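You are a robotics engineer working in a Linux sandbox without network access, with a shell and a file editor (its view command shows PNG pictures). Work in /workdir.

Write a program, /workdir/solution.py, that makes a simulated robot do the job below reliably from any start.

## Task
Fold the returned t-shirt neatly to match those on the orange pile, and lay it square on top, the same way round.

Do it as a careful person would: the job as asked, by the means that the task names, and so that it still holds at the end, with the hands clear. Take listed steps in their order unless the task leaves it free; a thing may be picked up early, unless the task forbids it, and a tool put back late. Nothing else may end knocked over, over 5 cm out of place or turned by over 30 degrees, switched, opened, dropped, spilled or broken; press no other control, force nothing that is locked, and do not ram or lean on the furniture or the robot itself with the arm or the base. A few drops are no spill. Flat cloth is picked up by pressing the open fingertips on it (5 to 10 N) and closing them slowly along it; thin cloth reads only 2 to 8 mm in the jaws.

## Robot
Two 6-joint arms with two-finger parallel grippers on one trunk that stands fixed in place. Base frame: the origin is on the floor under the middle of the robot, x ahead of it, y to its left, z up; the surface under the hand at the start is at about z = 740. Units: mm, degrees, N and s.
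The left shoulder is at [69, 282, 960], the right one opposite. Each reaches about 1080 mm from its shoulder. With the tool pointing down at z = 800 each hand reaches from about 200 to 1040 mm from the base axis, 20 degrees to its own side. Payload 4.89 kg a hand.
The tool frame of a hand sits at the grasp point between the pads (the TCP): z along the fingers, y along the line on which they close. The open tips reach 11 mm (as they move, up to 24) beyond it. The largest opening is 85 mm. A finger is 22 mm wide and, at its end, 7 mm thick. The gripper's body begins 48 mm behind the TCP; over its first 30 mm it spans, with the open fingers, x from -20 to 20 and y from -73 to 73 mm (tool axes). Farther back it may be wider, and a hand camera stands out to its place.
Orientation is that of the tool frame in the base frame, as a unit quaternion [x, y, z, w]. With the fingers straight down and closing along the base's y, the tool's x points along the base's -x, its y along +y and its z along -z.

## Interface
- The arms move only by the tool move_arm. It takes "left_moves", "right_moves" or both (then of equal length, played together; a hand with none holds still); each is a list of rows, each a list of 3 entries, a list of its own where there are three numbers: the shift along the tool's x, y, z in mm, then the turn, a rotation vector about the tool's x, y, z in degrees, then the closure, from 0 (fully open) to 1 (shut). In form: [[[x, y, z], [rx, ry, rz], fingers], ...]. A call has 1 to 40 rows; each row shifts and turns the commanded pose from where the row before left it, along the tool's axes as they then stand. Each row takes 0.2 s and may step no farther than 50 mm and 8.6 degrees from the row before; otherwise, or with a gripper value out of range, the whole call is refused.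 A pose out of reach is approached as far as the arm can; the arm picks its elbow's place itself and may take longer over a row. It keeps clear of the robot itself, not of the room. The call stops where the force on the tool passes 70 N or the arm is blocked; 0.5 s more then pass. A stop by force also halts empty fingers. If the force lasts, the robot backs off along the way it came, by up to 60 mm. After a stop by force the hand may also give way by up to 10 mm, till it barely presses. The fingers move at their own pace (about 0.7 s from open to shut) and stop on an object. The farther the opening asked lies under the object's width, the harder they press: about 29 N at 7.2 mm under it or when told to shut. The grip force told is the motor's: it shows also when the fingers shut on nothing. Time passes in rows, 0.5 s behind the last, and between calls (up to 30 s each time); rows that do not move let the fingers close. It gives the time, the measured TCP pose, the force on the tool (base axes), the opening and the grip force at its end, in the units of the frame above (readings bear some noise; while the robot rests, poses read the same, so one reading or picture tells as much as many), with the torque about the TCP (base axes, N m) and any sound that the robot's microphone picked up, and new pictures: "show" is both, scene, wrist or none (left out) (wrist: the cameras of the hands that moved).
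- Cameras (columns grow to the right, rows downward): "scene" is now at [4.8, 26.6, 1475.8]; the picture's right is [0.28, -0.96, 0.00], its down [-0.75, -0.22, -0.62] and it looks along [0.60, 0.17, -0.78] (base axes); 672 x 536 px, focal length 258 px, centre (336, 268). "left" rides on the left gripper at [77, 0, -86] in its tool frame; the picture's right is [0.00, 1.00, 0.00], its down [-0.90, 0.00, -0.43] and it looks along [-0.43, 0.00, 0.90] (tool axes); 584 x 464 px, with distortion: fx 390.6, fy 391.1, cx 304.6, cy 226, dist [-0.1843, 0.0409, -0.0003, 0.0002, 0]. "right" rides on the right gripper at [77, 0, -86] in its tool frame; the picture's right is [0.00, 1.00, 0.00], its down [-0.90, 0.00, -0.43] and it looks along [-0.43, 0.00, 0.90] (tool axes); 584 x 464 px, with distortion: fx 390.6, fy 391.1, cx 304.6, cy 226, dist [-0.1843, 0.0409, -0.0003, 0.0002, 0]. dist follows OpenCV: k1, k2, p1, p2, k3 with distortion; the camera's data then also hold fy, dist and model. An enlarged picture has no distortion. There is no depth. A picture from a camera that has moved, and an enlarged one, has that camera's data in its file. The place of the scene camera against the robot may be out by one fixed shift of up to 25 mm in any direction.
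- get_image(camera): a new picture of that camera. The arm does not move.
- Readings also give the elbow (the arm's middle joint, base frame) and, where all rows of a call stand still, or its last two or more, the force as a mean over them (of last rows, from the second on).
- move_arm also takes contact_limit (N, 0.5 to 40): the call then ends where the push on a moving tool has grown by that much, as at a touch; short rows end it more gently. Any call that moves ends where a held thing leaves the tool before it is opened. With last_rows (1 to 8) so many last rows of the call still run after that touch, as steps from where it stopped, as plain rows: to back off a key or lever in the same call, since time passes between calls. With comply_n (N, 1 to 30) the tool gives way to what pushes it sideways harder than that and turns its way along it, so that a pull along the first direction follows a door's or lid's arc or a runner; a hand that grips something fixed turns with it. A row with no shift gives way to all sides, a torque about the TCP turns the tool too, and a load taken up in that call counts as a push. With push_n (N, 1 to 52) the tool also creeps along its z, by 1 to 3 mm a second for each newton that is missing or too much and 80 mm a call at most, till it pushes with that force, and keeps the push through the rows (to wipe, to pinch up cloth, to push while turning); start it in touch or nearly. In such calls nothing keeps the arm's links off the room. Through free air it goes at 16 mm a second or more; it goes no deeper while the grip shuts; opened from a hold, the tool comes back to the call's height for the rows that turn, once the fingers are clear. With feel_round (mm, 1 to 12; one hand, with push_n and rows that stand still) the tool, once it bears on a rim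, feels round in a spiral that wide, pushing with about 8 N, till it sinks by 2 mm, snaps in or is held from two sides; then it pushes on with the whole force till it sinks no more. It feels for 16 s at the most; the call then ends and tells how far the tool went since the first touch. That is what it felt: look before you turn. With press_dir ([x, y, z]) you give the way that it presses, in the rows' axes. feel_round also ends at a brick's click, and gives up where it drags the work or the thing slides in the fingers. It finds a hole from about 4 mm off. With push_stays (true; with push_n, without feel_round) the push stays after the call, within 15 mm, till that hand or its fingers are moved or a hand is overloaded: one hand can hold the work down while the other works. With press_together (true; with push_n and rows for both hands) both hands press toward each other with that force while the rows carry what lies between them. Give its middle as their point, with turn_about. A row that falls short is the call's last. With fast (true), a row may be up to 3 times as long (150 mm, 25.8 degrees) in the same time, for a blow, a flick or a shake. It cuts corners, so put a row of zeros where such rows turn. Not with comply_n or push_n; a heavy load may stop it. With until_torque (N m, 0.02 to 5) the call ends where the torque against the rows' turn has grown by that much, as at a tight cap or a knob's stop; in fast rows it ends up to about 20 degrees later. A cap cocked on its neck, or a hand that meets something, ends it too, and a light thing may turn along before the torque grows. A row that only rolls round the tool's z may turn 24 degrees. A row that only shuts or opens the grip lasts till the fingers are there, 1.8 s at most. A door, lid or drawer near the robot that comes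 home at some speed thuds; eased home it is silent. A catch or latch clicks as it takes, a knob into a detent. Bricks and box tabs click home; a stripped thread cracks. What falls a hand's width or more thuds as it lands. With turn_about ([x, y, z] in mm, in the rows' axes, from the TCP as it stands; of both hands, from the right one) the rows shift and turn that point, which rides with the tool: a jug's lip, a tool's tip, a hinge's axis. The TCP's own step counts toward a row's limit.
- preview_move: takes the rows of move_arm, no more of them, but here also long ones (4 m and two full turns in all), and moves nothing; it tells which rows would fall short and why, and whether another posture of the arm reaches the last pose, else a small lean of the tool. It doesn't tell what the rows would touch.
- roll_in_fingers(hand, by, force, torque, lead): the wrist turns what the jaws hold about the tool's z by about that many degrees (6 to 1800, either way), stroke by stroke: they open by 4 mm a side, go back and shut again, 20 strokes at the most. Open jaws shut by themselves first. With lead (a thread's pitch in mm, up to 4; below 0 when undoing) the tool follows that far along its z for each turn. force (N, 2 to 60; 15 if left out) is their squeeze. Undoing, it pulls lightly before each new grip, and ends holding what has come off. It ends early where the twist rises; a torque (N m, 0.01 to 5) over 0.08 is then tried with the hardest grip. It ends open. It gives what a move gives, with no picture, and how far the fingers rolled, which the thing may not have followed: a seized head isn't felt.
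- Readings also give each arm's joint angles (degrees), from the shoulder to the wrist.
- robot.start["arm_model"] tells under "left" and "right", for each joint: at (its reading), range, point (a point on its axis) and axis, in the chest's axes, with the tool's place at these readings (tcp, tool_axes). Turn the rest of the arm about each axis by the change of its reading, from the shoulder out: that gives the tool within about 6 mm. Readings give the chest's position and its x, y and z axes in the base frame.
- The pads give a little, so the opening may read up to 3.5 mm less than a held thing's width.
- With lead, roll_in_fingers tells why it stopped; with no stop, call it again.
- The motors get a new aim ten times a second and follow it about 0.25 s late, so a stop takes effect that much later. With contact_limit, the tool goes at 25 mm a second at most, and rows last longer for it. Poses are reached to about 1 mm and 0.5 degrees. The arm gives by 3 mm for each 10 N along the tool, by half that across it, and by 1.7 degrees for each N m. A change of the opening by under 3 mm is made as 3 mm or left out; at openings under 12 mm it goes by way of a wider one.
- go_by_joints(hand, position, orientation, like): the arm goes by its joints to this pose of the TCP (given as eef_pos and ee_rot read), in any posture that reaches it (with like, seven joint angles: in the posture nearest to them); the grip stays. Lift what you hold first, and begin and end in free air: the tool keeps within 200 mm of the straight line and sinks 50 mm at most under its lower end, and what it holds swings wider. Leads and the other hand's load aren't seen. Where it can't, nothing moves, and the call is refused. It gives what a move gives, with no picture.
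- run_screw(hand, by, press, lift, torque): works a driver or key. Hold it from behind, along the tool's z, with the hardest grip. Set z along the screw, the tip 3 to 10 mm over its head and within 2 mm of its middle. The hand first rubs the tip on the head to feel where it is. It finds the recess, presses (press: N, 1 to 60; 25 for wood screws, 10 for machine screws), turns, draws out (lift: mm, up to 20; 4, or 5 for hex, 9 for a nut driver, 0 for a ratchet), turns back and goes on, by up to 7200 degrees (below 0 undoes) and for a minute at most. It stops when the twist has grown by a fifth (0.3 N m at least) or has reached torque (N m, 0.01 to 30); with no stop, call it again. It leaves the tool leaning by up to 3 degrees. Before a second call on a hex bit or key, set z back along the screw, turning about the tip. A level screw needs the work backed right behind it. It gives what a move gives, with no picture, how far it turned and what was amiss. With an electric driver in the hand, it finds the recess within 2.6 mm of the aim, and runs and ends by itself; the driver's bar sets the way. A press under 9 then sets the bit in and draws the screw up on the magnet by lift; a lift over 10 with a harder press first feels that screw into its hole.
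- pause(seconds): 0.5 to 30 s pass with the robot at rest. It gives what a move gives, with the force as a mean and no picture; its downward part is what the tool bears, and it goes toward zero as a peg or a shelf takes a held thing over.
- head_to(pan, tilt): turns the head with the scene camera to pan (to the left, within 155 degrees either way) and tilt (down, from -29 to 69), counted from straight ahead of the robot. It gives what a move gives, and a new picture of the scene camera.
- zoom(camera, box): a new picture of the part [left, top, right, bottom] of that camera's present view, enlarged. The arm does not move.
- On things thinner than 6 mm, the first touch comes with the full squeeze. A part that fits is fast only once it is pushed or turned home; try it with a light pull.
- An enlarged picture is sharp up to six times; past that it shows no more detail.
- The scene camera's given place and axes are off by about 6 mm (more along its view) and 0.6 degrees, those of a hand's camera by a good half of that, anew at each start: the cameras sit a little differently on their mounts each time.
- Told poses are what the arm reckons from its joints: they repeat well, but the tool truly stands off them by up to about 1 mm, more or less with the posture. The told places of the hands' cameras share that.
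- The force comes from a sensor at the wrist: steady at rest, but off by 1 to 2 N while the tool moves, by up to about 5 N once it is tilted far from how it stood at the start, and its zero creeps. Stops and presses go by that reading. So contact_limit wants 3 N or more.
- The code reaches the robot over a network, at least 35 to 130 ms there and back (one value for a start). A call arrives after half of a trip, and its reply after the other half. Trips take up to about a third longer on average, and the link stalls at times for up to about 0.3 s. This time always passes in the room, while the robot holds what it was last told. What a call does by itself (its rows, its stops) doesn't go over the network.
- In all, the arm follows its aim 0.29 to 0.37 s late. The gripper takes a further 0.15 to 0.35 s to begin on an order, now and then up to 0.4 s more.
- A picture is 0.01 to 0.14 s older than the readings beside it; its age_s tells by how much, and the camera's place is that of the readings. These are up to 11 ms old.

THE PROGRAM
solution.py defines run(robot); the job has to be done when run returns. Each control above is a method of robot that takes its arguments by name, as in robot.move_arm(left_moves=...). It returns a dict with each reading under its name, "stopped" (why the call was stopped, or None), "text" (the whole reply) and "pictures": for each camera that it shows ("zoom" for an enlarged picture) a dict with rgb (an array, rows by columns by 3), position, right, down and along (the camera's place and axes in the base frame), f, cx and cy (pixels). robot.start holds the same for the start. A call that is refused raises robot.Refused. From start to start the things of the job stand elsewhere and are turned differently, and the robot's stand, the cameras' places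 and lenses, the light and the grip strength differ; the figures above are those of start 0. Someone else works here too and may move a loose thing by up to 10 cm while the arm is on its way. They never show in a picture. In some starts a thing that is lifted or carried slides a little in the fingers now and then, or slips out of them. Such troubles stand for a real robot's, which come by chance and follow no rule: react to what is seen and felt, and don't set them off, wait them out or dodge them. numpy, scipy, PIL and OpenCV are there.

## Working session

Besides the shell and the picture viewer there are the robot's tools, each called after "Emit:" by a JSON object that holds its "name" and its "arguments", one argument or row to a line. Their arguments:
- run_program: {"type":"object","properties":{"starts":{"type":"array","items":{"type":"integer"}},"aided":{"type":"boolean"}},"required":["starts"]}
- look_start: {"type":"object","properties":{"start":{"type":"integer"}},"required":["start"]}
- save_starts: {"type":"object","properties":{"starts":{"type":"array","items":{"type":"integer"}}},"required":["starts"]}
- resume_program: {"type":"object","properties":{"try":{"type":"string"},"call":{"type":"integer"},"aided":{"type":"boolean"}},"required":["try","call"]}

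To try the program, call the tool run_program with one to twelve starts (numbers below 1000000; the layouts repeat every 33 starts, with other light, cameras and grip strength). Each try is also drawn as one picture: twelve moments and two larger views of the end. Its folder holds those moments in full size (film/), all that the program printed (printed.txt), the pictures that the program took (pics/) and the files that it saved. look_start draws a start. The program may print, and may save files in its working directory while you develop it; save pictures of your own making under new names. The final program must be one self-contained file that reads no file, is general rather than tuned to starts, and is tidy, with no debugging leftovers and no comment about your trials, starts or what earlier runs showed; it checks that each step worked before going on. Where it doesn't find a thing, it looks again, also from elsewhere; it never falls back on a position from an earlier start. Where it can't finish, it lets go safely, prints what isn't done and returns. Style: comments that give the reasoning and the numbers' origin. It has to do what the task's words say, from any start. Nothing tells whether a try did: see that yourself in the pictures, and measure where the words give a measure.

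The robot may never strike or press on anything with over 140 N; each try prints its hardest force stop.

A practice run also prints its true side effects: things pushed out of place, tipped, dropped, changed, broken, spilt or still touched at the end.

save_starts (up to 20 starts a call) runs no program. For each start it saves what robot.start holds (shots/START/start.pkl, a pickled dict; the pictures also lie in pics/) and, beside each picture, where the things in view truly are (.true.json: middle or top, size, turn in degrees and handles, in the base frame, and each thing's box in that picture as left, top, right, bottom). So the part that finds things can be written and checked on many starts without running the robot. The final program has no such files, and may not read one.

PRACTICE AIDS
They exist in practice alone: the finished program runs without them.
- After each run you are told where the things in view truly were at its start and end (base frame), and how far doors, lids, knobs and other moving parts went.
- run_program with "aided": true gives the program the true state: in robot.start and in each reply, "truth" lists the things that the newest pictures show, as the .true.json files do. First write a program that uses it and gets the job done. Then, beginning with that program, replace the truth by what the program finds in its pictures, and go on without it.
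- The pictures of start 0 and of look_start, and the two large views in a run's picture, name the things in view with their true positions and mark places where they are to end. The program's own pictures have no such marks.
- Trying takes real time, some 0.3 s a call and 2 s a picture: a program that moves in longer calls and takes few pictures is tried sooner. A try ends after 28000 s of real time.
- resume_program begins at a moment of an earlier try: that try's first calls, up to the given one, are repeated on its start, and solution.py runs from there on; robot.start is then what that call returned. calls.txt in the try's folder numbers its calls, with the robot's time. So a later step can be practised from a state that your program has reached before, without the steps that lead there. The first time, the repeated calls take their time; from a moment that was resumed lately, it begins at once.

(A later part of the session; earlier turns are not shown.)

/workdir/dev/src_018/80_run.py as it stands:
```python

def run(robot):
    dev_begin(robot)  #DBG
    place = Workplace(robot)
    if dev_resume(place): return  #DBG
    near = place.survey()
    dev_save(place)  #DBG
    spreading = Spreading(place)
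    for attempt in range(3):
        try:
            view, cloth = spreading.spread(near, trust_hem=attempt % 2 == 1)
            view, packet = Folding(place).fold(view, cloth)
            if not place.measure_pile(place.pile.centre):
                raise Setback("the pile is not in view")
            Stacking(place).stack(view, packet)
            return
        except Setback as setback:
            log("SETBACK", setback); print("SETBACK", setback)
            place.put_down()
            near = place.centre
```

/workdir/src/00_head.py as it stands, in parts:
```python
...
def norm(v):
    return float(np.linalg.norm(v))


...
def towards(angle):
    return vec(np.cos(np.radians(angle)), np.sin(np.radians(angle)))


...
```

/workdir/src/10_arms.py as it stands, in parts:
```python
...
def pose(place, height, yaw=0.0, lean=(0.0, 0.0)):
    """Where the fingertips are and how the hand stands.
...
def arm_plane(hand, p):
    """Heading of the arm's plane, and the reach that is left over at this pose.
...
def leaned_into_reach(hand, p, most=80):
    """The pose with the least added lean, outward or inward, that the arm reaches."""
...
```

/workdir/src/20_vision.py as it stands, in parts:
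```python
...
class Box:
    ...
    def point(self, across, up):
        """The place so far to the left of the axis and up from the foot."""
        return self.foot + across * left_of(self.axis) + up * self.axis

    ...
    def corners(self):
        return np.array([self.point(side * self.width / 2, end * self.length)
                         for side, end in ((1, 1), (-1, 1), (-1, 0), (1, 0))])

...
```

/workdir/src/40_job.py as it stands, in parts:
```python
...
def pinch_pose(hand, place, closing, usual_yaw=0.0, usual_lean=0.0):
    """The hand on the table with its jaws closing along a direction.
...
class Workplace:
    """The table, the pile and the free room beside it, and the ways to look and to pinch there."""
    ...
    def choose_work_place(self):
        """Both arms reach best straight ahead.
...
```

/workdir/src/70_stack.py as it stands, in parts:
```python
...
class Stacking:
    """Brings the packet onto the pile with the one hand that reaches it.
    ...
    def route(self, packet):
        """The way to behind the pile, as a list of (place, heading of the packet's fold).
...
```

```bash
cd /workdir; cat src/70_stack.py src/80_run.py src/90_dev.py src/95_opt.py build.sh dev/lib.py dev/stages.py
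```

```text
# ---------------------------------------------------------------- onto the pile

class Stacking:
    """Brings the packet onto the pile with the one hand that reaches it.

    Hanging free from one pinch, the packet would buckle and its sides would swing open. So it is
    only half lifted, by the middle of its fold: the collar end slides on the table, and the bend
    between the two keeps it flat. It is turned round, slid in behind the pile's collar end and
    drawn over it, so that every layer trails from the fold and nothing can catch on the pile.
    """
    # At this height the corners of the fold, which droop by 30 mm, pass well over the pile.
    CLEARANCE = 70.0

    def __init__(self, place):
        self.place = place
        self.arms = place.arms

    def route(self, packet):
        """The way to behind the pile, as a list of (place, heading of the packet's fold).

        The packet slides forward or sideways; pushed backward, its collar end would roll under.
        """
        pile = self.place.pile
        start = packet.point(0, -40)
        behind = pile.point(0, pile.length + 35)
        inward = left_of(pile.axis) * np.sign((start - behind) @ left_of(pile.axis))
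        beside = behind + (pile.width + 50) * inward
        first = heading(-packet.axis)
        travel = first + wrap(heading(beside - start) - first)
        last = travel + wrap(heading(-pile.axis) - travel)
        return [(start, first), (start, np.clip(first, travel - 70, travel + 70)),
                (start + 0.35 * (beside - start), travel),
                (beside, np.clip(last, travel - 70, travel + 70)), (beside, last), (behind, last)]

    def slide_on(self, packet):
        place, hand, pile = self.place, self.place.carrier, self.place.pile
        route = self.route(packet)
        first, last = route[0][1], route[-1][1]
        # Starting half the turn back keeps the wrist's roll in the middle of its range.
        grip = pinch_pose(hand, packet.point(0, 6), packet.axis, (first - last) / 2)
        place.pinch({hand: (grip, packet.axis)}, packet.view, thickness=40)
        twist = grip[3] - first
        path = [pose(spot, pile.height + self.CLEARANCE, course + twist) for spot, course in route]
        # The hand comes down on an arc about the collar end, which keeps the packet taut. Its
        # fingers end pointing back, so that the fold unrolls forward, by 21 mm, when it is let go.
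        for up, height, lean in ((80, self.CLEARANCE, 15), (40, 45, 28), (21 - MARGIN / 2, 18, 35)):
            path.append(pose(pile.point(0, up), pile.height + height, last + twist, lean * pile.axis))
        self.arms.move({hand: path}, step=25)
        place.release([hand])

    def flaw(self):
        """What is wrong with the shirt on the pile, if anything."""
        pile = self.place.pile
        stack = self.place.look_at_stack(pile.centre, pile.height + 30)
        log_stack(self.place, stack)  #DBG
        if not stack or stack.height < pile.height + 12:
            return "does not lie face up on the pile"
        # The two are of one colour, so their joint outline tells whether the edges agree.
        if pile.overhang(stack.cloth) > 20 + MARGIN / 2 or stack.axis @ pile.axis < 0.9:
            return "is not square on the pile"
        return stack.flaw(pile)


# ---------------------------------------------------------------- the job

ATTEMPTS = 6


def survey(place):
    """Returns where the returned shirt lies."""
    for _ in range(3):
        try:
            return place.survey()
        except Setback as setback:
            print(f"Looking again: {setback}.")
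            log("SETBACK", setback)  #DBG
            place.withdraw(HANDS)
    raise GiveUp("the shirt and the pile were not found")


def fold_and_stack(place):
    near = survey(place)
    dev_save(place)  #DBG
    spreading = Spreading(place)
    for attempt in range(ATTEMPTS):
        try:
            # A shirt whose hem lies free needs only to be laid again, unless that has just failed.
            packet = Folding(place).fold(*spreading.spread(near, trust_hem=attempt % 2 == 1))
            # The pile may have been moved since it was measured.
            if not place.measure_pile(place.pile.centre):
                raise Setback("the pile is not where it was")
            stacking = Stacking(place)
            stacking.slide_on(packet)
            flaw = stacking.flaw()
            if flaw and DEV.get("lenient"): log("FLAW", flaw); flaw = None  #DBG
            if not flaw:
                return
            reason = f"the shirt {flaw}"
        except Setback as setback:
            reason = str(setback)
        print(f"Setback: {reason}.")
        log("SETBACK", reason)  #DBG
        place.put_down()
        near = place.centre
    raise GiveUp(reason)


def run(robot):
    dev_begin(robot)  #DBG
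    place = Workplace(robot)
    if dev_resume(place): return  #DBG
    try:
        fold_and_stack(place)
        print("The shirt is folded and lies square on the pile.")
    except GiveUp as reason:
        print(f"Not done: the shirt is not neatly folded on the pile, because {reason}.")
    finally:
        with suppress(GiveUp):
            place.put_down()


# ---- dev only
import time as _time, pickle as _pickle
DEV = {"n": 0, "t0": _time.time()}
def dev_begin(robot):
    DEV["t0"] = _time.time()
    for k in OPTIONS:
        v = dev_option(k, None)
        if k.isupper(): globals()[k] = v
        elif "." in k: setattr(globals()[k.split(".")[0]], k.split(".")[1], v)
        else: DEV[k] = v
def _truth(place):
    T = place.arms.reading.get("truth") or DEV.get("truth") or []
    return T
def log_call(arms, frames, stop):
    r = arms.reading
    line = "t=%.1f real=%.0f " % (r["time"], _time.time() - DEV["t0"])
    for h in frames:
        line += "%s %s miss %.1f F%s open %.1f gf %.0f | " % (h[0], np.round(arms.pose[h]).astype(int).tolist(), norm(arms.measured(h)[0] - arms.aim[h][0]), r[h + "_wrist_force"], r[h + "_opening"], r[h + "_grasp_force"])
    extra = [l for l in r["text"].splitlines() if "reach" in l or "short" in l or "sound" in l.lower()]
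    with open("calls_log.txt", "a") as f: f.write(line + str(stop or "") + " ".join(extra) + "\n")
    if stop and "as much as was asked" not in stop: log("STOP t=%.1f" % r["time"], stop)
    if any("reach" in l or "short" in l for l in extra): log("SHORT t=%.1f" % r["time"], extra)
def _draw(view, name, marks=(), polys=(), box=(330, 1130, -450, 450)):
    im = np.clip(view.rgb[..., ::-1], 0, 255).astype(np.uint8).copy()
    for poly, c in polys: cv2.polylines(im, [cell_of(poly)[:, ::-1].astype(np.int32)], True, c, 1)
    for m in marks: cv2.circle(im, tuple(int(v) for v in cell_of(m)[::-1]), 3, (0, 255, 0), 1)
    a, b = cell_of([box[0], box[2]]), cell_of([box[1], box[3]])
    im = im[max(a[0], 0):b[0], max(a[1], 0):b[1]][::-1, ::-1].copy()
    DEV["n"] += 1
    cv2.imwrite("v%02d_%s.jpg" % (DEV["n"], name), im, [cv2.IMWRITE_JPEG_QUALITY, 92])
def _box(place): return (place.centre[0] - 350, place.centre[0] + 350, place.middle - 380, place.middle + 380)
def _shirt_truth(place):
    try:
        T = place.robot.get_image(camera="scene").get("truth") if place.robot.start.get("truth") is not None else None
    except Exception: T = None
    for t in T or []:
        if t["name"].startswith("returned"): return t
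def log_view(place, view, name, marks, polys=()):
    _draw(view, name, marks, polys, _box(place))
    with open("v%02d_%s.pkl" % (DEV["n"], name), "wb") as f: _pickle.dump(dict(pictures=view.pictures, marks=marks, centre=place.centre), f)
    log("view v%02d_%s t=%.0f call=%s" % (DEV["n"], name, place.arms.reading["time"], ""))
def log_state(place, name):
    t = _shirt_truth(place)
    if t: log(name, "t=%.0f" % place.arms.reading["time"], [[int(v) for v in p] for p in t["own_corners"]], [int(v) for v in t["neck"]], t["lies_open"], t["top_z"])
def log_survey(place, pictures, table):
    log("table near %.0f far %.0f ends %.0f %.0f, %d pictures" % (place.near, place.far, place.ends["left"], place.ends["right"], len(pictures)))
    _draw(View(pictures, 0), "survey", polys=[([(place.near, place.ends["left"]), (place.far, place.ends["left"]), (place.far, place.ends["right"]), (place.near, place.ends["right"])], (0, 255, 0))], box=(150, 1250, -1200, 1200))
def log_pile(place, view):
    b = place.pile
    T = [(t["centre"], t["yaw"] + 90) for t in (place.robot.get_image(camera=place.carrier).get("truth") or []) if t["name"].startswith("folded")] if place.robot.start.get("truth") is not None else ""
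    log("pile", np.round(b.centre), "dir %.1f size %.0f x %.0f h %.1f" % (heading(b.axis), b.length, b.width, b.height), "fill %.2f print %.0f" % (b.fill, b.print_area), np.round(b.local(b.print_at)), T)
    _draw(view, "pile", polys=[(b.corners(), (0, 255, 0))], box=(b.centre[0] - 200, b.centre[0] + 200, b.centre[1] - 200, b.centre[1] + 200))
def log_moved(place, gone, come, around):
    with open("calls_log.txt", "a") as f: f.write("moved? gone %.0f come %.0f of %.0f\n" % (gone, come, around))
def log(*a):
    with open("log.txt", "a") as f: print(*a, file=f)

import os as _os, json as _json
def _start():
    m = re.search(r"start(\d+)", _os.getcwd()); return int(m[1]) if m else -1
def dev_option(name, default):
    v = OPTIONS.get(name, default)
    if isinstance(v, dict): v = v.get(_start(), v.get("else", default))
    log("option", name, v)
    return v
def dev_save(place):
    with open("place.pkl", "wb") as f: _pickle.dump({k: ({a: b for a, b in v.__dict__.items() if a != "view"} if isinstance(v, Box) else v) for k, v in place.__dict__.items() if k not in ("robot", "arms")}, f)
def dev_resume(place):
    if place.robot.start["time"] < 1: return False
    import glob as _glob
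    d = _pickle.load(open(_glob.glob("/workdir/runs/%s_start%d/place.pkl" % (OPTIONS["from"], _start()))[0], "rb"))
    place.__dict__.update(d); place.pile = Stack.__new__(Stack); place.pile.__dict__.update(d["pile"])
    dev_save(place)
    try: resumed(place)
    except Setback as s: log("SETBACK", s); print("SETBACK", s)
    return True
def log_packet(place, b, name):
    if not b: log(name, "NONE"); return
    log(name, "L %.0f W %.0f h %.0f fill %.2f overhang %.0f dir %.1f" % (b.length, b.width, b.height, b.fill, b.overhang(b.cloth), heading(b.axis)), "centre", b.centre.round(), "print", b.print_area, np.round(b.local(b.print_at)), "flaw", b.flaw(place.pile))
    c = b.centre
    _draw(b.view, name, polys=[((place.pile if name == "stack" else b).corners(), (0, 255, 0))], box=(c[0] - 200, c[0] + 200, c[1] - 200, c[1] + 200))
    with open("v%02d_%s.pkl" % (DEV["n"], name), "wb") as f: _pickle.dump(dict(pictures=b.view.pictures, h=b.height, pile={k: v for k, v in place.pile.__dict__.items() if k != "view"}), f)
    log("view v%02d_%s t=%.0f" % (DEV["n"], name, place.arms.reading["time"]))
    log_state(place, name)
def log_stack(place, b):
    pile = place.pile
    log_packet(place, b, "stack")
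    if b: log("on pile: up %.0f turn %.1f" % (b.height - pile.height, wrap(heading(b.axis) - heading(pile.axis))), "foot", np.round(pile.local(b.foot)), "overhang %.0f" % pile.overhang(b.cloth), "print", np.round(np.subtract(pile.local(b.print_at), pile.local(pile.print_at))))
    t = _shirt_truth(place)
    if t: log("truth corners", np.round(np.transpose(pile.local(np.array(t["corners"])[:, :2]))).tolist(), "neck", np.round(pile.local(np.array(t["neck"][:2]))), "top", t["top_z"] - 782)
    hand = place.carrier
    place.arms.move({hand: pose(pile.centre + (-60, -170 * SIDE[hand]), 150, 90 * SIDE[hand], (12, 38 * SIDE[hand]))})
    p = place.picture(hand); DEV["n"] += 1
    cv2.imwrite("v%02d_side.jpg" % DEV["n"], p["rgb"][::-1, ::-1, ::-1])
OPTIONS = {"from": "029", "lenient": True}
def resumed(place):
    pass
#!/bin/bash
# build.sh [final]
cd /workdir
if [ "$1" = final ]; then cat src/[0-8]*.py | grep -v '#DBG' > solution.py; else cat src/*.py > solution.py; fi
python3 -c "import ast;ast.parse(open('solution.py').read())" && wc -l solution.py
import glob,pickle,json,os,cv2,numpy as np
src=''.join(open(f).read() for f in sorted(glob.glob('/workdir/src/*.py')))
exec(src,globals())
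def load_pic(path):
    d=json.load(open(path[:-4]+'.json')); 
    p={k:(np.array(v) if isinstance(v,list) else v) for k,v in d.items()}
    p['rgb']=cv2.imread(path)[...,::-1].copy(); return p
import glob,cv2,numpy as np,sys
run=sys.argv[1]; names=sys.argv[2].split(','); percol=int(sys.argv[3]); sc=float(sys.argv[4])
rows=[]
ds=sorted(glob.glob(f'/workdir/runs/{run}_start*/'),key=lambda d:(int(d.split('start')[1][:-1]),d))
for d in ds:
    ims=[]
    for n in names:
        f=sorted(glob.glob(d+f'v*_{n}.jpg'))
        crop={'flat':(50,320,55,325),'half':(50,320,110,325),'strip':(50,320,125,255),'packet':(50,320,125,255),'stack':(10,190,10,190),'side':(60,464,90,494)}.get(n)
        a=cv2.imread(f[-1]) if f else np.zeros((464,584,3),np.uint8)
        if crop: a=a[crop[0]:crop[1],crop[2]:crop[3]]
        H=int(270*sc); a=cv2.resize(a,(a.shape[1]*H//a.shape[0],H),interpolation=cv2.INTER_CUBIC if a.shape[0]<H else cv2.INTER_AREA)
        ims.append(a)
    r=np.hstack(ims); cv2.putText(r,d.split('/')[-2].replace('_start','/'),(4,16),0,0.55,(0,255,255),2); rows.append(r)
W=max(r.shape[1] for r in rows); rows=[np.pad(r,((0,0),(0,W-r.shape[1]),(0,0))) for r in rows]
while len(rows)%percol: rows.append(rows[0]*0)
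M=np.vstack([np.hstack(rows[i:i+percol]) for i in range(0,len(rows),percol)])
cv2.imwrite('/workdir/out/a.png',M); print(M.shape)
```

```bash
cd /workdir; cat dev/layouts.py; python3 dev/layouts.py; cat dev/m.sh dev/show.sh dev/callno.py; ls shots | head -50; nproc
```

```text
import pickle,cv2,numpy as np,json
def project(p,P):
    d=P-p['position']; z=d@p['along']; x=d@p['right']/z; y=d@p['down']/z
    if 'dist' in p and p['dist'] is not None:
        k=p['dist']; r2=np.minimum(x*x+y*y,2.0); s=1+k[0]*r2+k[1]*r2*r2
        x,y=x*s,y*s
    u=p['cx']+p['f']*x; v=p['cy']+p.get('fy',p['f'])*y
    u[z<1]=-1
    return u,v
ims=[]
for s in range(33):
    d=pickle.load(open(f'shots/{s}/start.pkl','rb'))
    res=5
    X,Y=np.meshgrid(np.arange(1400,100,-res),np.arange(1000,-1200,-res),indexing='ij')
    P=np.stack([X,Y,np.full(X.shape,740)],-1).astype(float)
    p=d['pictures']['scene']
    u,v=project(p,P)
    im=cv2.remap(p['rgb'][...,::-1],u.astype('f4'),v.astype('f4'),cv2.INTER_LINEAR)
    for y,c in ((420,(0,255,0)),(-420,(0,0,255))):
        cv2.circle(im,((1000-y)//res,(1400-60)//res),925//res,c,1)
    cv2.putText(im,str(s),(5,25),0,0.8,(0,255,255),2)
    ims.append(im)
while len(ims)%4: ims.append(ims[0]*0)
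M=np.vstack([np.hstack(ims[i:i+4]) for i in range(0,len(ims),4)])
cv2.imwrite('out/a.png',M)
#!/bin/bash
# m.sh RUN pattern cols scale : montage of saved views over all starts
cd /workdir
python3 - "$@" <<'P'
import sys,glob,cv2,numpy as np,re
run,pat,cols,sc=sys.argv[1],sys.argv[2],int(sys.argv[3]),float(sys.argv[4])
fs=[f for f in glob.glob(f'runs/{run}*/*.jpg') if re.search(pat,f)]
fs.sort(key=lambda f:(f.split('/')[1][:3],int(f.split('start')[1].split('/')[0]),f))
ims=[]
for f in fs:
    im=cv2.imread(f); im=cv2.resize(im,None,fx=sc,fy=sc,interpolation=cv2.INTER_AREA if sc<1 else cv2.INTER_CUBIC)
    cv2.putText(im,f.split('start')[1][:-4],(4,14),0,0.5,(0,255,255),1); ims.append(im)
H=max(i.shape[0] for i in ims);W=max(i.shape[1] for i in ims)
M=np.zeros((H*((len(ims)+cols-1)//cols),W*cols,3),np.uint8)
for k,i in enumerate(ims): M[k//cols*H:k//cols*H+i.shape[0],k%cols*W:k%cols*W+i.shape[1]]=i
cv2.imwrite('out/a.png',M); print(len(ims),M.shape)
P
#!/bin/bash
# show.sh RUNDIR : film + the last pictures of a resumed try
cd /workdir; python3 - "$@" <<'Q'
import cv2,glob,numpy as np,sys
d='/workdir/runs/'+sys.argv[1]
fs=sorted(glob.glob(d+'/v*.jpg'))[-int(sys.argv[2]) if len(sys.argv)>2 else -3:]
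ims=[cv2.resize(i,(i.shape[1]*400//i.shape[0],400),interpolation=cv2.INTER_CUBIC) for i in map(cv2.imread,fs)]
rows=[np.hstack(ims)]
for f in glob.glob(d+'/film0*.jpg'): rows.append(cv2.resize(cv2.imread(f),None,fx=.84,fy=.84,interpolation=cv2.INTER_AREA))
W=max(r.shape[1] for r in rows)
cv2.imwrite('/workdir/out/a.png',np.vstack([np.pad(r,((0,0),(0,W-r.shape[1]),(0,0))) for r in rows]))
Q
import sys,re
run,name=sys.argv[1],sys.argv[2]
import glob
for d in sorted(glob.glob(f'/workdir/runs/{run}_start*'),key=lambda d:int(d.split('start')[1])):
    ts=[int(m[1]) for m in re.finditer(r'view v\d+_%s t=(\d+)'%name,open(d+'/log.txt').read())]
    if not ts: continue
    calls=[l.split() for l in open(d+'/calls.txt')]
    c=min((c for c in calls if c[3]=='move_arm'),key=lambda c:abs(float(c[1])-ts[-1]))
    print(d.split('/')[-1],c[0],'t',c[1],end='; ')
print()
0
1
10
11
12
13
14
15
16
17
18
19
2
20
21
22
23
24
25
26
27
28
29
3
30
31
32
33
34
35
4
5
6
7
8
9
2
```

```bash
cd /workdir; grep -h -E "^table|^pile" runs/018_start*/log.txt runs/015_start*/log.txt | cut -c1-150; cat shots/0/pics/*scene*.true.json | head -120
```

```text
table near 514 far 1210 ends 358 -840, 3 pictures
pile [ 843. -589.] dir 11.5 size 217 x 179 h 31.4 [([840.0, -588.0, 771.0], 12.0), ([850.0, -576.0, 750.0], 9.0)]
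pile [ 842. -589.] dir 11.5 size 217 x 180 h 31.0 [([840.0, -588.0, 771.0], 12.0), ([850.0, -576.0, 750.0], 9.0)]
table near 410 far 1108 ends 260 -936, 3 pictures
pile [ 602. -672.] dir -22.2 size 219 x 181 h 37.5 [([604.0, -673.0, 771.0], -22.0), ([613.0, -669.0, 750.0], -25.0)]
pile [ 602. -671.] dir -22.1 size 217 x 179 h 42.4 [([604.0, -673.0, 771.0], -22.0), ([613.0, -669.0, 750.0], -25.0)]
table near 514 far 1208 ends 310 -888, 3 pictures
pile [ 788. -567.] dir 28.5 size 218 x 180 h 34.9 [([786.0, -564.0, 771.0], 29.0), ([792.0, -560.0, 750.0], 26.0)]
pile [ 788. -567.] dir 28.7 size 218 x 180 h 34.5 [([786.0, -564.0, 771.0], 29.0), ([792.0, -560.0, 750.0], 26.0)]
table near 456 far 1158 ends 252 -930, 3 pictures
pile [ 754. -699.] dir 32.1 size 218 x 180 h 43.7 [([761.0, -697.0, 771.0], 33.0), ([766.0, -692.0, 750.0], 30.0)]
pile [ 754. -699.] dir 32.2 size 218 x 180 h 41.5 [([761.0, -697.0, 771.0], 33.0), ([766.0, -692.0, 750.0], 30.0)]
table near 312 far 1010 ends 314 -882, 3 pictures
pile [ 556. -686.] dir 30.2 size 217 x 179 h 35.1 [([558.0, -690.0, 771.0], 30.0), ([564.0, -686.0, 750.0], 28.0)]
pile [ 555. -686.] dir 30.3 size 216 x 178 h 37.5 [([558.0, -690.0, 771.0], 30.0), ([564.0, -686.0, 750.0], 28.0)]
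table near 312 far 1008 ends 258 -934, 3 pictures
pile [ 501. -646.] dir -31.1 size 216 x 179 h 40.3 [([504.0, -644.0, 771.0], -31.0), ([512.0, -641.0, 750.0], -34.0)]
pile [ 501. -646.] dir -31.1 size 216 x 179 h 39.0 [([504.0, -644.0, 771.0], -31.0), ([512.0, -641.0, 750.0], -34.0)]
table near 508 far 1220 ends 420 -790, 3 pictures
pile [ 777. -570.] dir 9.6 size 217 x 179 h 43.0 [([779.0, -575.0, 771.0], 10.0), ([790.0, -563.0, 750.0], 7.0)]
pile [ 778. -570.] dir 9.6 size 218 x 180 h 42.5 [([779.0, -575.0, 771.0], 10.0), ([790.0, -563.0, 750.0], 7.0)]
table near 364 far 1056 ends 362 -838, 3 pictures
pile [ 549. -513.] dir 18.0 size 217 x 179 h 36.9 [([550.0, -512.0, 771.0], 18.0), ([559.0, -501.0, 750.0], 15.0)]
pile [ 549. -513.] dir 18.0 size 216 x 179 h 38.0 [([550.0, -512.0, 771.0], 18.0), ([559.0, -501.0, 750.0], 15.0)]
table near 368 far 1060 ends 298 -894, 3 pictures
pile [ 570. -702.] dir 24.2 size 219 x 180 h 34.1 [([567.0, -701.0, 771.0], 24.0), ([575.0, -694.0, 750.0], 22.0)]
pile [ 569. -703.] dir 24.2 size 217 x 179 h 36.6 [([567.0, -701.0, 771.0], 24.0), ([575.0, -694.0, 750.0], 22.0)]
table near 308 far 1012 ends 110 -1084, 3 pictures
pile [ 596. -844.] dir -10.4 size 219 x 180 h 43.1 [([598.0, -839.0, 771.0], -10.0), ([608.0, -842.0, 750.0], -13.0)]
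pile [ 596. -844.] dir -10.4 size 219 x 180 h 43.3 [([598.0, -839.0, 771.0], -10.0), ([608.0, -842.0, 750.0], -13.0)]
table near 358 far 1060 ends 408 -776, 3 pictures
pile [ 689. -438.] dir 28.2 size 215 x 178 h 35.6 [([695.0, -441.0, 771.0], 28.0), ([701.0, -436.0, 750.0], 26.0)]
pile [ 689. -438.] dir 28.1 size 215 x 178 h 36.6 [([695.0, -441.0, 771.0], 28.0), ([701.0, -436.0, 750.0], 26.0)]
table near 312 far 1010 ends 108 -1086, 3 pictures
pile [ 581. -895.] dir 27.1 size 215 x 177 h 35.3 [([583.0, -898.0, 771.0], 27.0), ([590.0, -893.0, 750.0], 25.0)]
table near 358 far 1068 ends 414 -796, 3 pictures
pile [ 703. -439.] dir 31.5 size 217 x 179 h 46.7 [([703.0, -441.0, 771.0], 32.0), ([709.0, -436.0, 750.0], 29.0)]
pile [ 703. -440.] dir 31.6 size 217 x 180 h 44.0 [([703.0, -441.0, 771.0], 32.0), ([709.0, -436.0, 750.0], 29.0)]
table near 514 far 1210 ends 358 -840, 3 pictures
pile [ 843. -589.] dir 11.4 size 217 x 180 h 30.6 [([840.0, -588.0, 771.0], 12.0), ([850.0, -576.0, 750.0], 9.0)]
pile [ 843. -589.] dir 11.5 size 217 x 180 h 30.9 [([840.0, -588.0, 771.0], 12.0), ([850.0, -576.0, 750.0], 9.0)]
table near 410 far 1108 ends 260 -936, 3 pictures
pile [ 602. -672.] dir -22.1 size 218 x 180 h 41.9 [([604.0, -673.0, 771.0], -22.0), ([613.0, -669.0, 750.0], -25.0)]
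pile [ 602. -672.] dir -22.2 size 217 x 180 h 42.7 [([604.0, -673.0, 771.0], -22.0), ([613.0, -669.0, 750.0], -25.0)]
table near 338 far 1036 ends 836 -358, 3 pictures
pile [735. 566.] dir -167.6 size 217 x 179 h 36.7 [([734.0, 566.0, 771.0], 192.0), ([724.0, 553.0, 750.0], 190.0)]
pile [735. 566.] dir -167.5 size 217 x 179 h 36.9 [([734.0, 566.0, 771.0], 192.0), ([724.0, 553.0, 750.0], 190.0)]
table near 456 far 1158 ends 252 -930, 3 pictures
pile [ 754. -699.] dir 32.1 size 218 x 180 h 43.3 [([761.0, -697.0, 771.0], 33.0), ([766.0, -692.0, 750.0], 30.0)]
pile [ 754. -699.] dir 32.4 size 219 x 180 h 40.8 [([761.0, -697.0, 771.0], 33.0), ([766.0, -692.0, 750.0], 30.0)]
table near 312 far 1010 ends 314 -880, 3 pictures
pile [ 556. -686.] dir 30.3 size 217 x 179 h 35.9 [([558.0, -690.0, 771.0], 30.0), ([564.0, -686.0, 750.0], 28.0)]
pile [ 555. -686.] dir 30.3 size 216 x 178 h 38.0 [([558.0, -690.0, 771.0], 30.0), ([564.0, -686.0, 750.0], 28.0)]
table near 508 far 1220 ends 420 -790, 3 pictures
pile [ 777. -570.] dir 9.6 size 217 x 179 h 43.0 [([779.0, -575.0, 771.0], 10.0), ([790.0, -563.0, 750.0], 7.0)]
pile [ 777. -570.] dir 9.8 size 217 x 179 h 43.1 [([779.0, -575.0, 771.0], 10.0), ([790.0, -563.0, 750.0], 7.0)]
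table near 460 far 1158 ends 210 -980, 3 pictures
pile [ 666. -651.] dir -8.4 size 217 x 179 h 34.7 [([670.0, -655.0, 771.0], -8.0), ([679.0, -659.0, 750.0], -11.0)]
pile [ 666. -651.] dir -8.5 size 217 x 179 h 34.5 [([670.0, -655.0, 771.0], -8.0), ([679.0, -659.0, 750.0], -11.0)]
table near 368 far 1060 ends 298 -894, 3 pictures
pile [ 569. -702.] dir 24.0 size 218 x 179 h 36.2 [([567.0, -701.0, 771.0], 24.0), ([575.0, -694.0, 750.0], 22.0)]
pile [ 569. -702.] dir 24.1 size 219 x 180 h 35.2 [([567.0, -701.0, 771.0], 24.0), ([575.0, -694.0, 750.0], 22.0)]
table near 460 far 1162 ends 360 -842, 3 pictures
pile [ 649. -479.] dir 5.6 size 219 x 181 h 33.7 [([647.0, -480.0, 771.0], 6.0), ([659.0, -471.0, 750.0], 3.0)]
pile [ 649. -479.] dir 5.6 size 218 x 180 h 37.7 [([647.0, -480.0, 771.0], 6.0), ([659.0, -471.0, 750.0], 3.0)]
table near 414 far 1106 ends 304 -888, 3 pictures
pile [ 733. -599.] dir 23.5 size 219 x 180 h 26.1 [([729.0, -602.0, 771.0], 24.0), ([736.0, -595.0, 750.0], 21.0)]
pile [ 733. -599.] dir 23.6 size 217 x 180 h 27.5 [([729.0, -602.0, 771.0], 24.0), ([736.0, -595.0, 750.0], 21.0)]
table near 312 far 1010 ends 108 -1086, 3 pictures
pile [ 582. -895.] dir 27.2 size 216 x 178 h 33.2 [([583.0, -898.0, 771.0], 27.0), ([590.0, -893.0, 750.0], 25.0)]
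pile [ 581. -896.] dir 27.2 size 215 x 177 h 35.3 [([583.0, -898.0, 771.0], 27.0), ([590.0, -893.0, 750.0], 25.0)]
{"time_s": 0.0, "things": [{"name": "returned t-shirt", "centre": [566.0, 115.0, 762.0], "corners": [[478.0, 173.0, 746.0], [534.0, -18.0, 773.0], [688.0, 169.0, 747.0], [555.0, 236.0, 764.0]], "top_z": 803.0, "own_corners": [[526.0, 138.0, 741.0], [559.0, 101.0, 762.0], [488.0, 187.0, 743.0], [530.0, 43.0, 741.0]], "lies_open": 0.24, "neck": [672.0, 186.0, 744.0], "box": [321, 241, 392, 289]}]}
```

```bash
cd /workdir; cat > dev/t5.py <<'E'
exec(open('/workdir/dev/lib.py').read())
import re as _re
def log(*a): pass
def log_call(*a): pass
lay={}
for d in sorted(glob.glob('/workdir/runs/01[3458]_start*')):
    try: t=open(d+'/log.txt').read()
    except: continue
    a=_re.search(r'table near (\S+) far (\S+) ends (\S+) (\S+),',t); b=_re.search(r'pile \[\s*(\S+)\s+(\S+)\] dir (\S+)',t)
    if a and b: lay[int(d.split('start')[1])]=[float(x) for x in a.groups()+b.groups()]
pickle.dump(lay,open('/workdir/dev/lay.pkl','wb'))
class FB(Stack):
    def __init__(s,c,ang,L,W,h=38):
        s.axis=towards(ang); s.length=L; s.width=W; s.foot=np.array(c,float)-s.axis*L/2; s.centre=np.array(c,float); s.height=h; s.view=None
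class FR:
    def head_to(s,**k): pass
ims=[]
for s,(near,far,l,r,px,py,pa) in sorted(lay.items()):
    pl=Workplace.__new__(Workplace); pl.robot=FR(); pl.near,pl.far=near,far; pl.ends={'left':l,'right':r}; pl.front=max(near,390.)
    pl.pile=FB((px,py),pa,218,180); pl.carrier='left' if py>0 else 'right'; pl.choose_work_place()
    pl.arms=None
    foot=pl.front+55; pull=np.clip(490-foot,20,70)
    packet=FB((foot+pull+187-111,pl.middle),180,222,185)
    st=Stacking(pl); route=st.route(packet); hand=pl.carrier
    first,last=route[0][1],route[-1][1]
    grip=pinch_pose(hand,packet.point(0,6),packet.axis,(first-last)/2); tw=grip[3]-first
    path=[pose(sp,108,c+tw) for sp,c in route]
    for up,h,lean in ((80,70,15),(40,45,28),(18.5,18,35)): path.append(pose(pl.pile.point(0,up),38+h,last+tw,lean*pl.pile.axis))
    rolls=[];leans=[]
    for p in [grip]+path:
        try: q=leaned_into_reach(hand,p); leans.append(int(norm(q[4:]-p[4:])))
        except Setback: leans.append(-1); q=p
        rolls.append(int(q[3]-arm_plane(hand,q)[0]))
    print(s,'room',np.round(pl.room),'w',round(pl.room[1]-pl.room[0]),'mid',round(pl.middle),pl.roomy_side,'heads',[int(c) for _,c in route],'rolls',rolls,'leans',leans)
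    im=np.full((300,480,3),40,np.uint8); P=lambda p:(int((900-p[1])/4.3),int((1350-p[0])/4.3))
    cv2.polylines(im,[np.array([P(p) for p in [(near,l),(far,l),(far,r),(near,r)]])],True,(200,200,200))
    cv2.polylines(im,[np.array([P(p) for p in pl.pile.corners()])],True,(0,128,255),2)
    cv2.polylines(im,[np.array([P(p) for p in packet.corners()])],True,(0,255,0),1)
    for sp,c in route:
        b=FB(sp-towards(c)*95,c,190,185); cv2.polylines(im,[np.array([P(p) for p in b.corners()])],True,(255,200,0),1); cv2.circle(im,P(sp),3,(0,0,255),-1)
    cv2.putText(im,str(s),(5,20),0,0.7,(0,255,255),2); ims.append(im)
while len(ims)%4: ims.append(ims[0]*0)
cv2.imwrite('/workdir/out/a.png',np.vstack([np.hstack(ims[i:i+4]) for i in range(0,len(ims),4)]))
E
python3 dev/t5.py
```

```text
0 room [-285.  394.] w 679 mid 0 left heads [0, -23, -93, -148, -148, -148] rolls [65, 67, 43, -22, -68, -68, -52, -37, -28, -23] leans [0, 0, 0, 0, 0, 0, 0, 0, 0, 0]
1 room [-459.  338.] w 797 mid 0 right heads [0, 0, -69, -139, -168, -168] rolls [68, 69, 69, 8, -46, -75, -61, -52, -47, -43] leans [0, 0, 0, 0, 0, 0, 6, 0, 0, 0]
2 room [-443.  400.] w 843 mid 0 left heads [0, -7, -77, -147, -170, -170] rolls [68, 69, 62, 0, -55, -78, -63, -53, -47, -43] leans [0, 0, 0, 0, 0, 0, 0, 0, 0, 0]
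3 room [-716.   90.] w 806 mid -175 right heads [0, -12, -82, -152, -190, -190] rolls [79, 80, 68, 11, -34, -72, -57, -44, -37, -32] leans [0, 0, 0, 0, 0, 0, 0, 0, 0, 0]
4 room [-453.  284.] w 737 mid 0 right heads [0, -10, -80, -150, -156, -156] rolls [65, 67, 56, -4, -56, -62, -48, -33, -25, -20] leans [0, 0, 0, 0, 0, 0, 0, 0, 0, 0]
7 room [-287.  388.] w 675 mid -2 left heads [0, -23, -93, -151, -151, -151] rolls [65, 67, 44, -21, -72, -72, -55, -40, -32, -26] leans [0, 0, 0, 0, 0, 0, 0, 0, 0, 0]
9 room [-745.   88.] w 833 mid -177 right heads [0, -34, -104, -152, -152, -152] rolls [80, 80, 46, -9, -29, -29, -20, -1, 6, 11] leans [0, 0, 0, 0, 0, 0, 0, 0, 0, 0]
10 room [-527.  240.] w 767 mid -25 right heads [0, -7, -77, -147, -202, -202] rolls [67, 68, 61, 4, -40, -95, -77, -71, -66, -63] leans [0, 0, 0, 0, 0, 0, 0, 0, 0, 0]
11 room [-416.  290.] w 706 mid 0 right heads [0, -22, -92, -151, -151, -151] rolls [68, 69, 47, -15, -60, -60, -47, -33, -25, -21] leans [0, 0, 0, 0, 0, 0, 0, 0, 0, 0]
12 room [-338.  435.] w 773 mid 0 left heads [0, 33, 103, 33, 12, 12] rolls [-65, -67, -33, 28, -59, -79, -103, -99, -98, -98] leans [0, 0, 0, 0, 0, 0, 0, 0, 0, 8]
14 room [-545.  232.] w 777 mid -33 right heads [0, -20, -90, -147, -147, -147] rolls [69, 70, 49, -9, -46, -46, -34, -18, -10, -6] leans [0, 0, 0, 0, 0, 0, 0, 0, 0, 0]
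17 room [-533.  294.] w 827 mid 0 right heads [0, -40, -110, -149, -149, -149] rolls [65, 67, 27, -33, -45, -45, -30, -7, 3, 9] leans [0, 0, 0, 0, 0, 0, 0, 0, 0, 0]
19 room [-493.  238.] w 731 mid -27 right heads [0, -16, -86, -156, -211, -211] rolls [67, 69, 52, -4, -47, -101, -81, -75, -70, -70] leans [0, 0, 0, 0, 0, 0, 0, 0, 0, 7]
22 room [-526.  190.] w 716 mid -75 right heads [0, -7, -77, -147, -188, -188] rolls [72, 73, 65, 5, -46, -86, -70, -61, -55, -51] leans [0, 0, 0, 0, 0, 0, 0, 0, 0, 0]
24 room [-374.  342.] w 716 mid 16 right heads [0, -40, -110, -162, -162, -162] rolls [64, 66, 25, -39, -75, -75, -55, -36, -22, -13] leans [0, 0, 0, 0, 0, 0, 0, 0, 0, 0]
27 room [-555.  278.] w 833 mid 0 right heads [0, -34, -104, -155, -155, -155] rolls [65, 67, 33, -26, -50, -50, -35, -13, -2, 3] leans [0, 0, 0, 0, 0, 0, 0, 0, 0, 0]
30 room [-359.  340.] w 699 mid 31 right heads [0, -18, -88, -158, -174, -174] rolls [65, 66, 48, -15, -72, -88, -70, -60, -54, -49] leans [0, 0, 0, 0, 0, 0, 0, 0, 0, 0]
```

View /workdir/out/a.png

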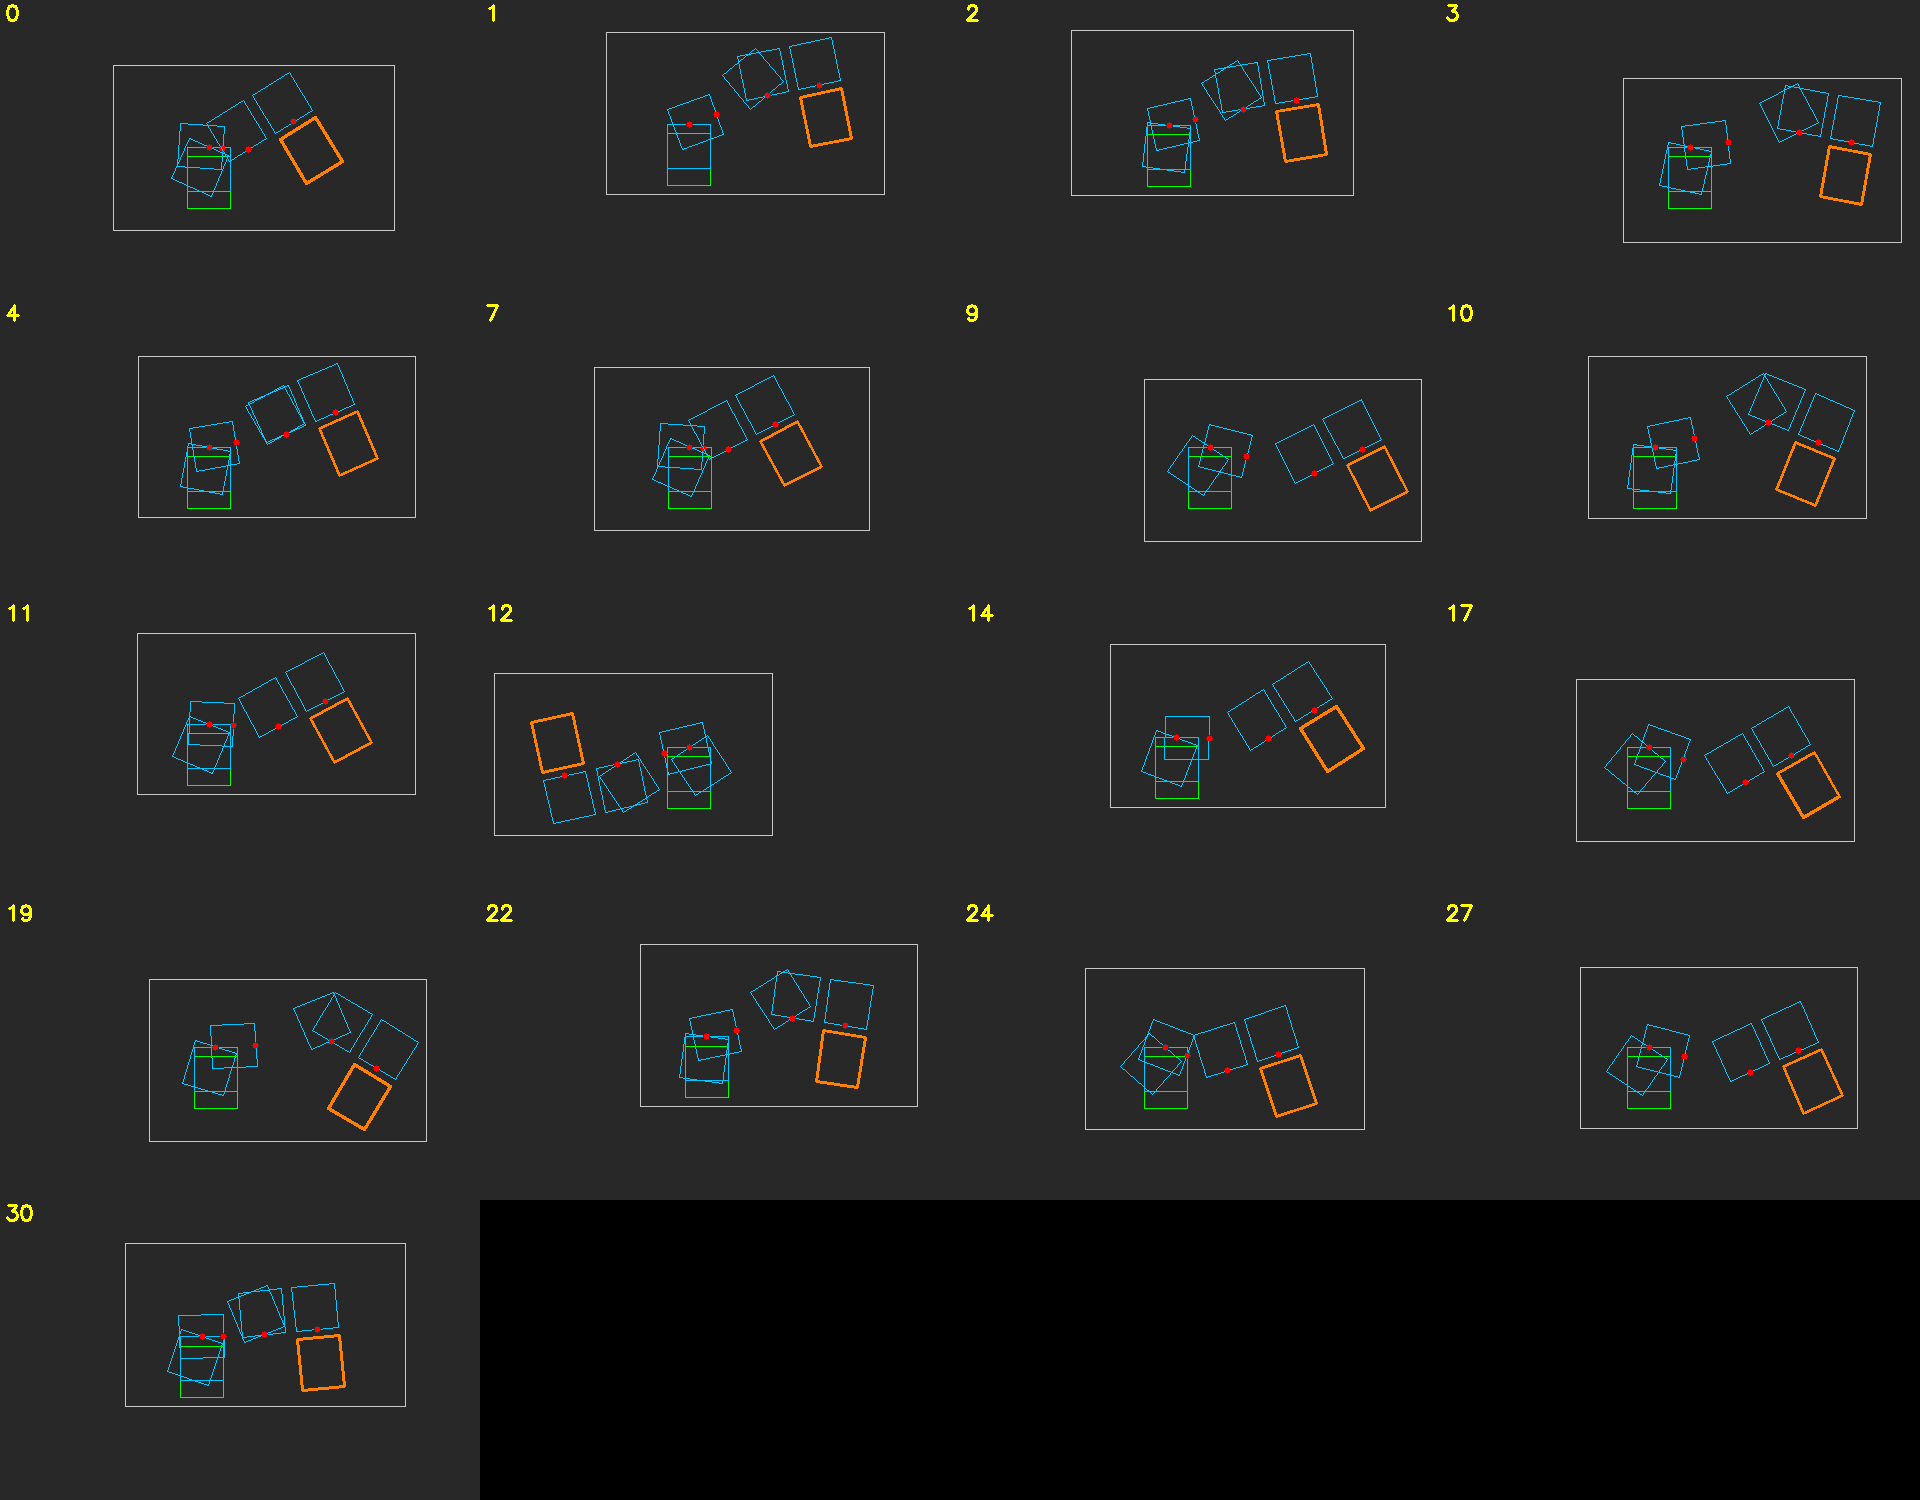

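```bash
cd /workdir; ./build.sh
```

```text
1364 solution.py
```

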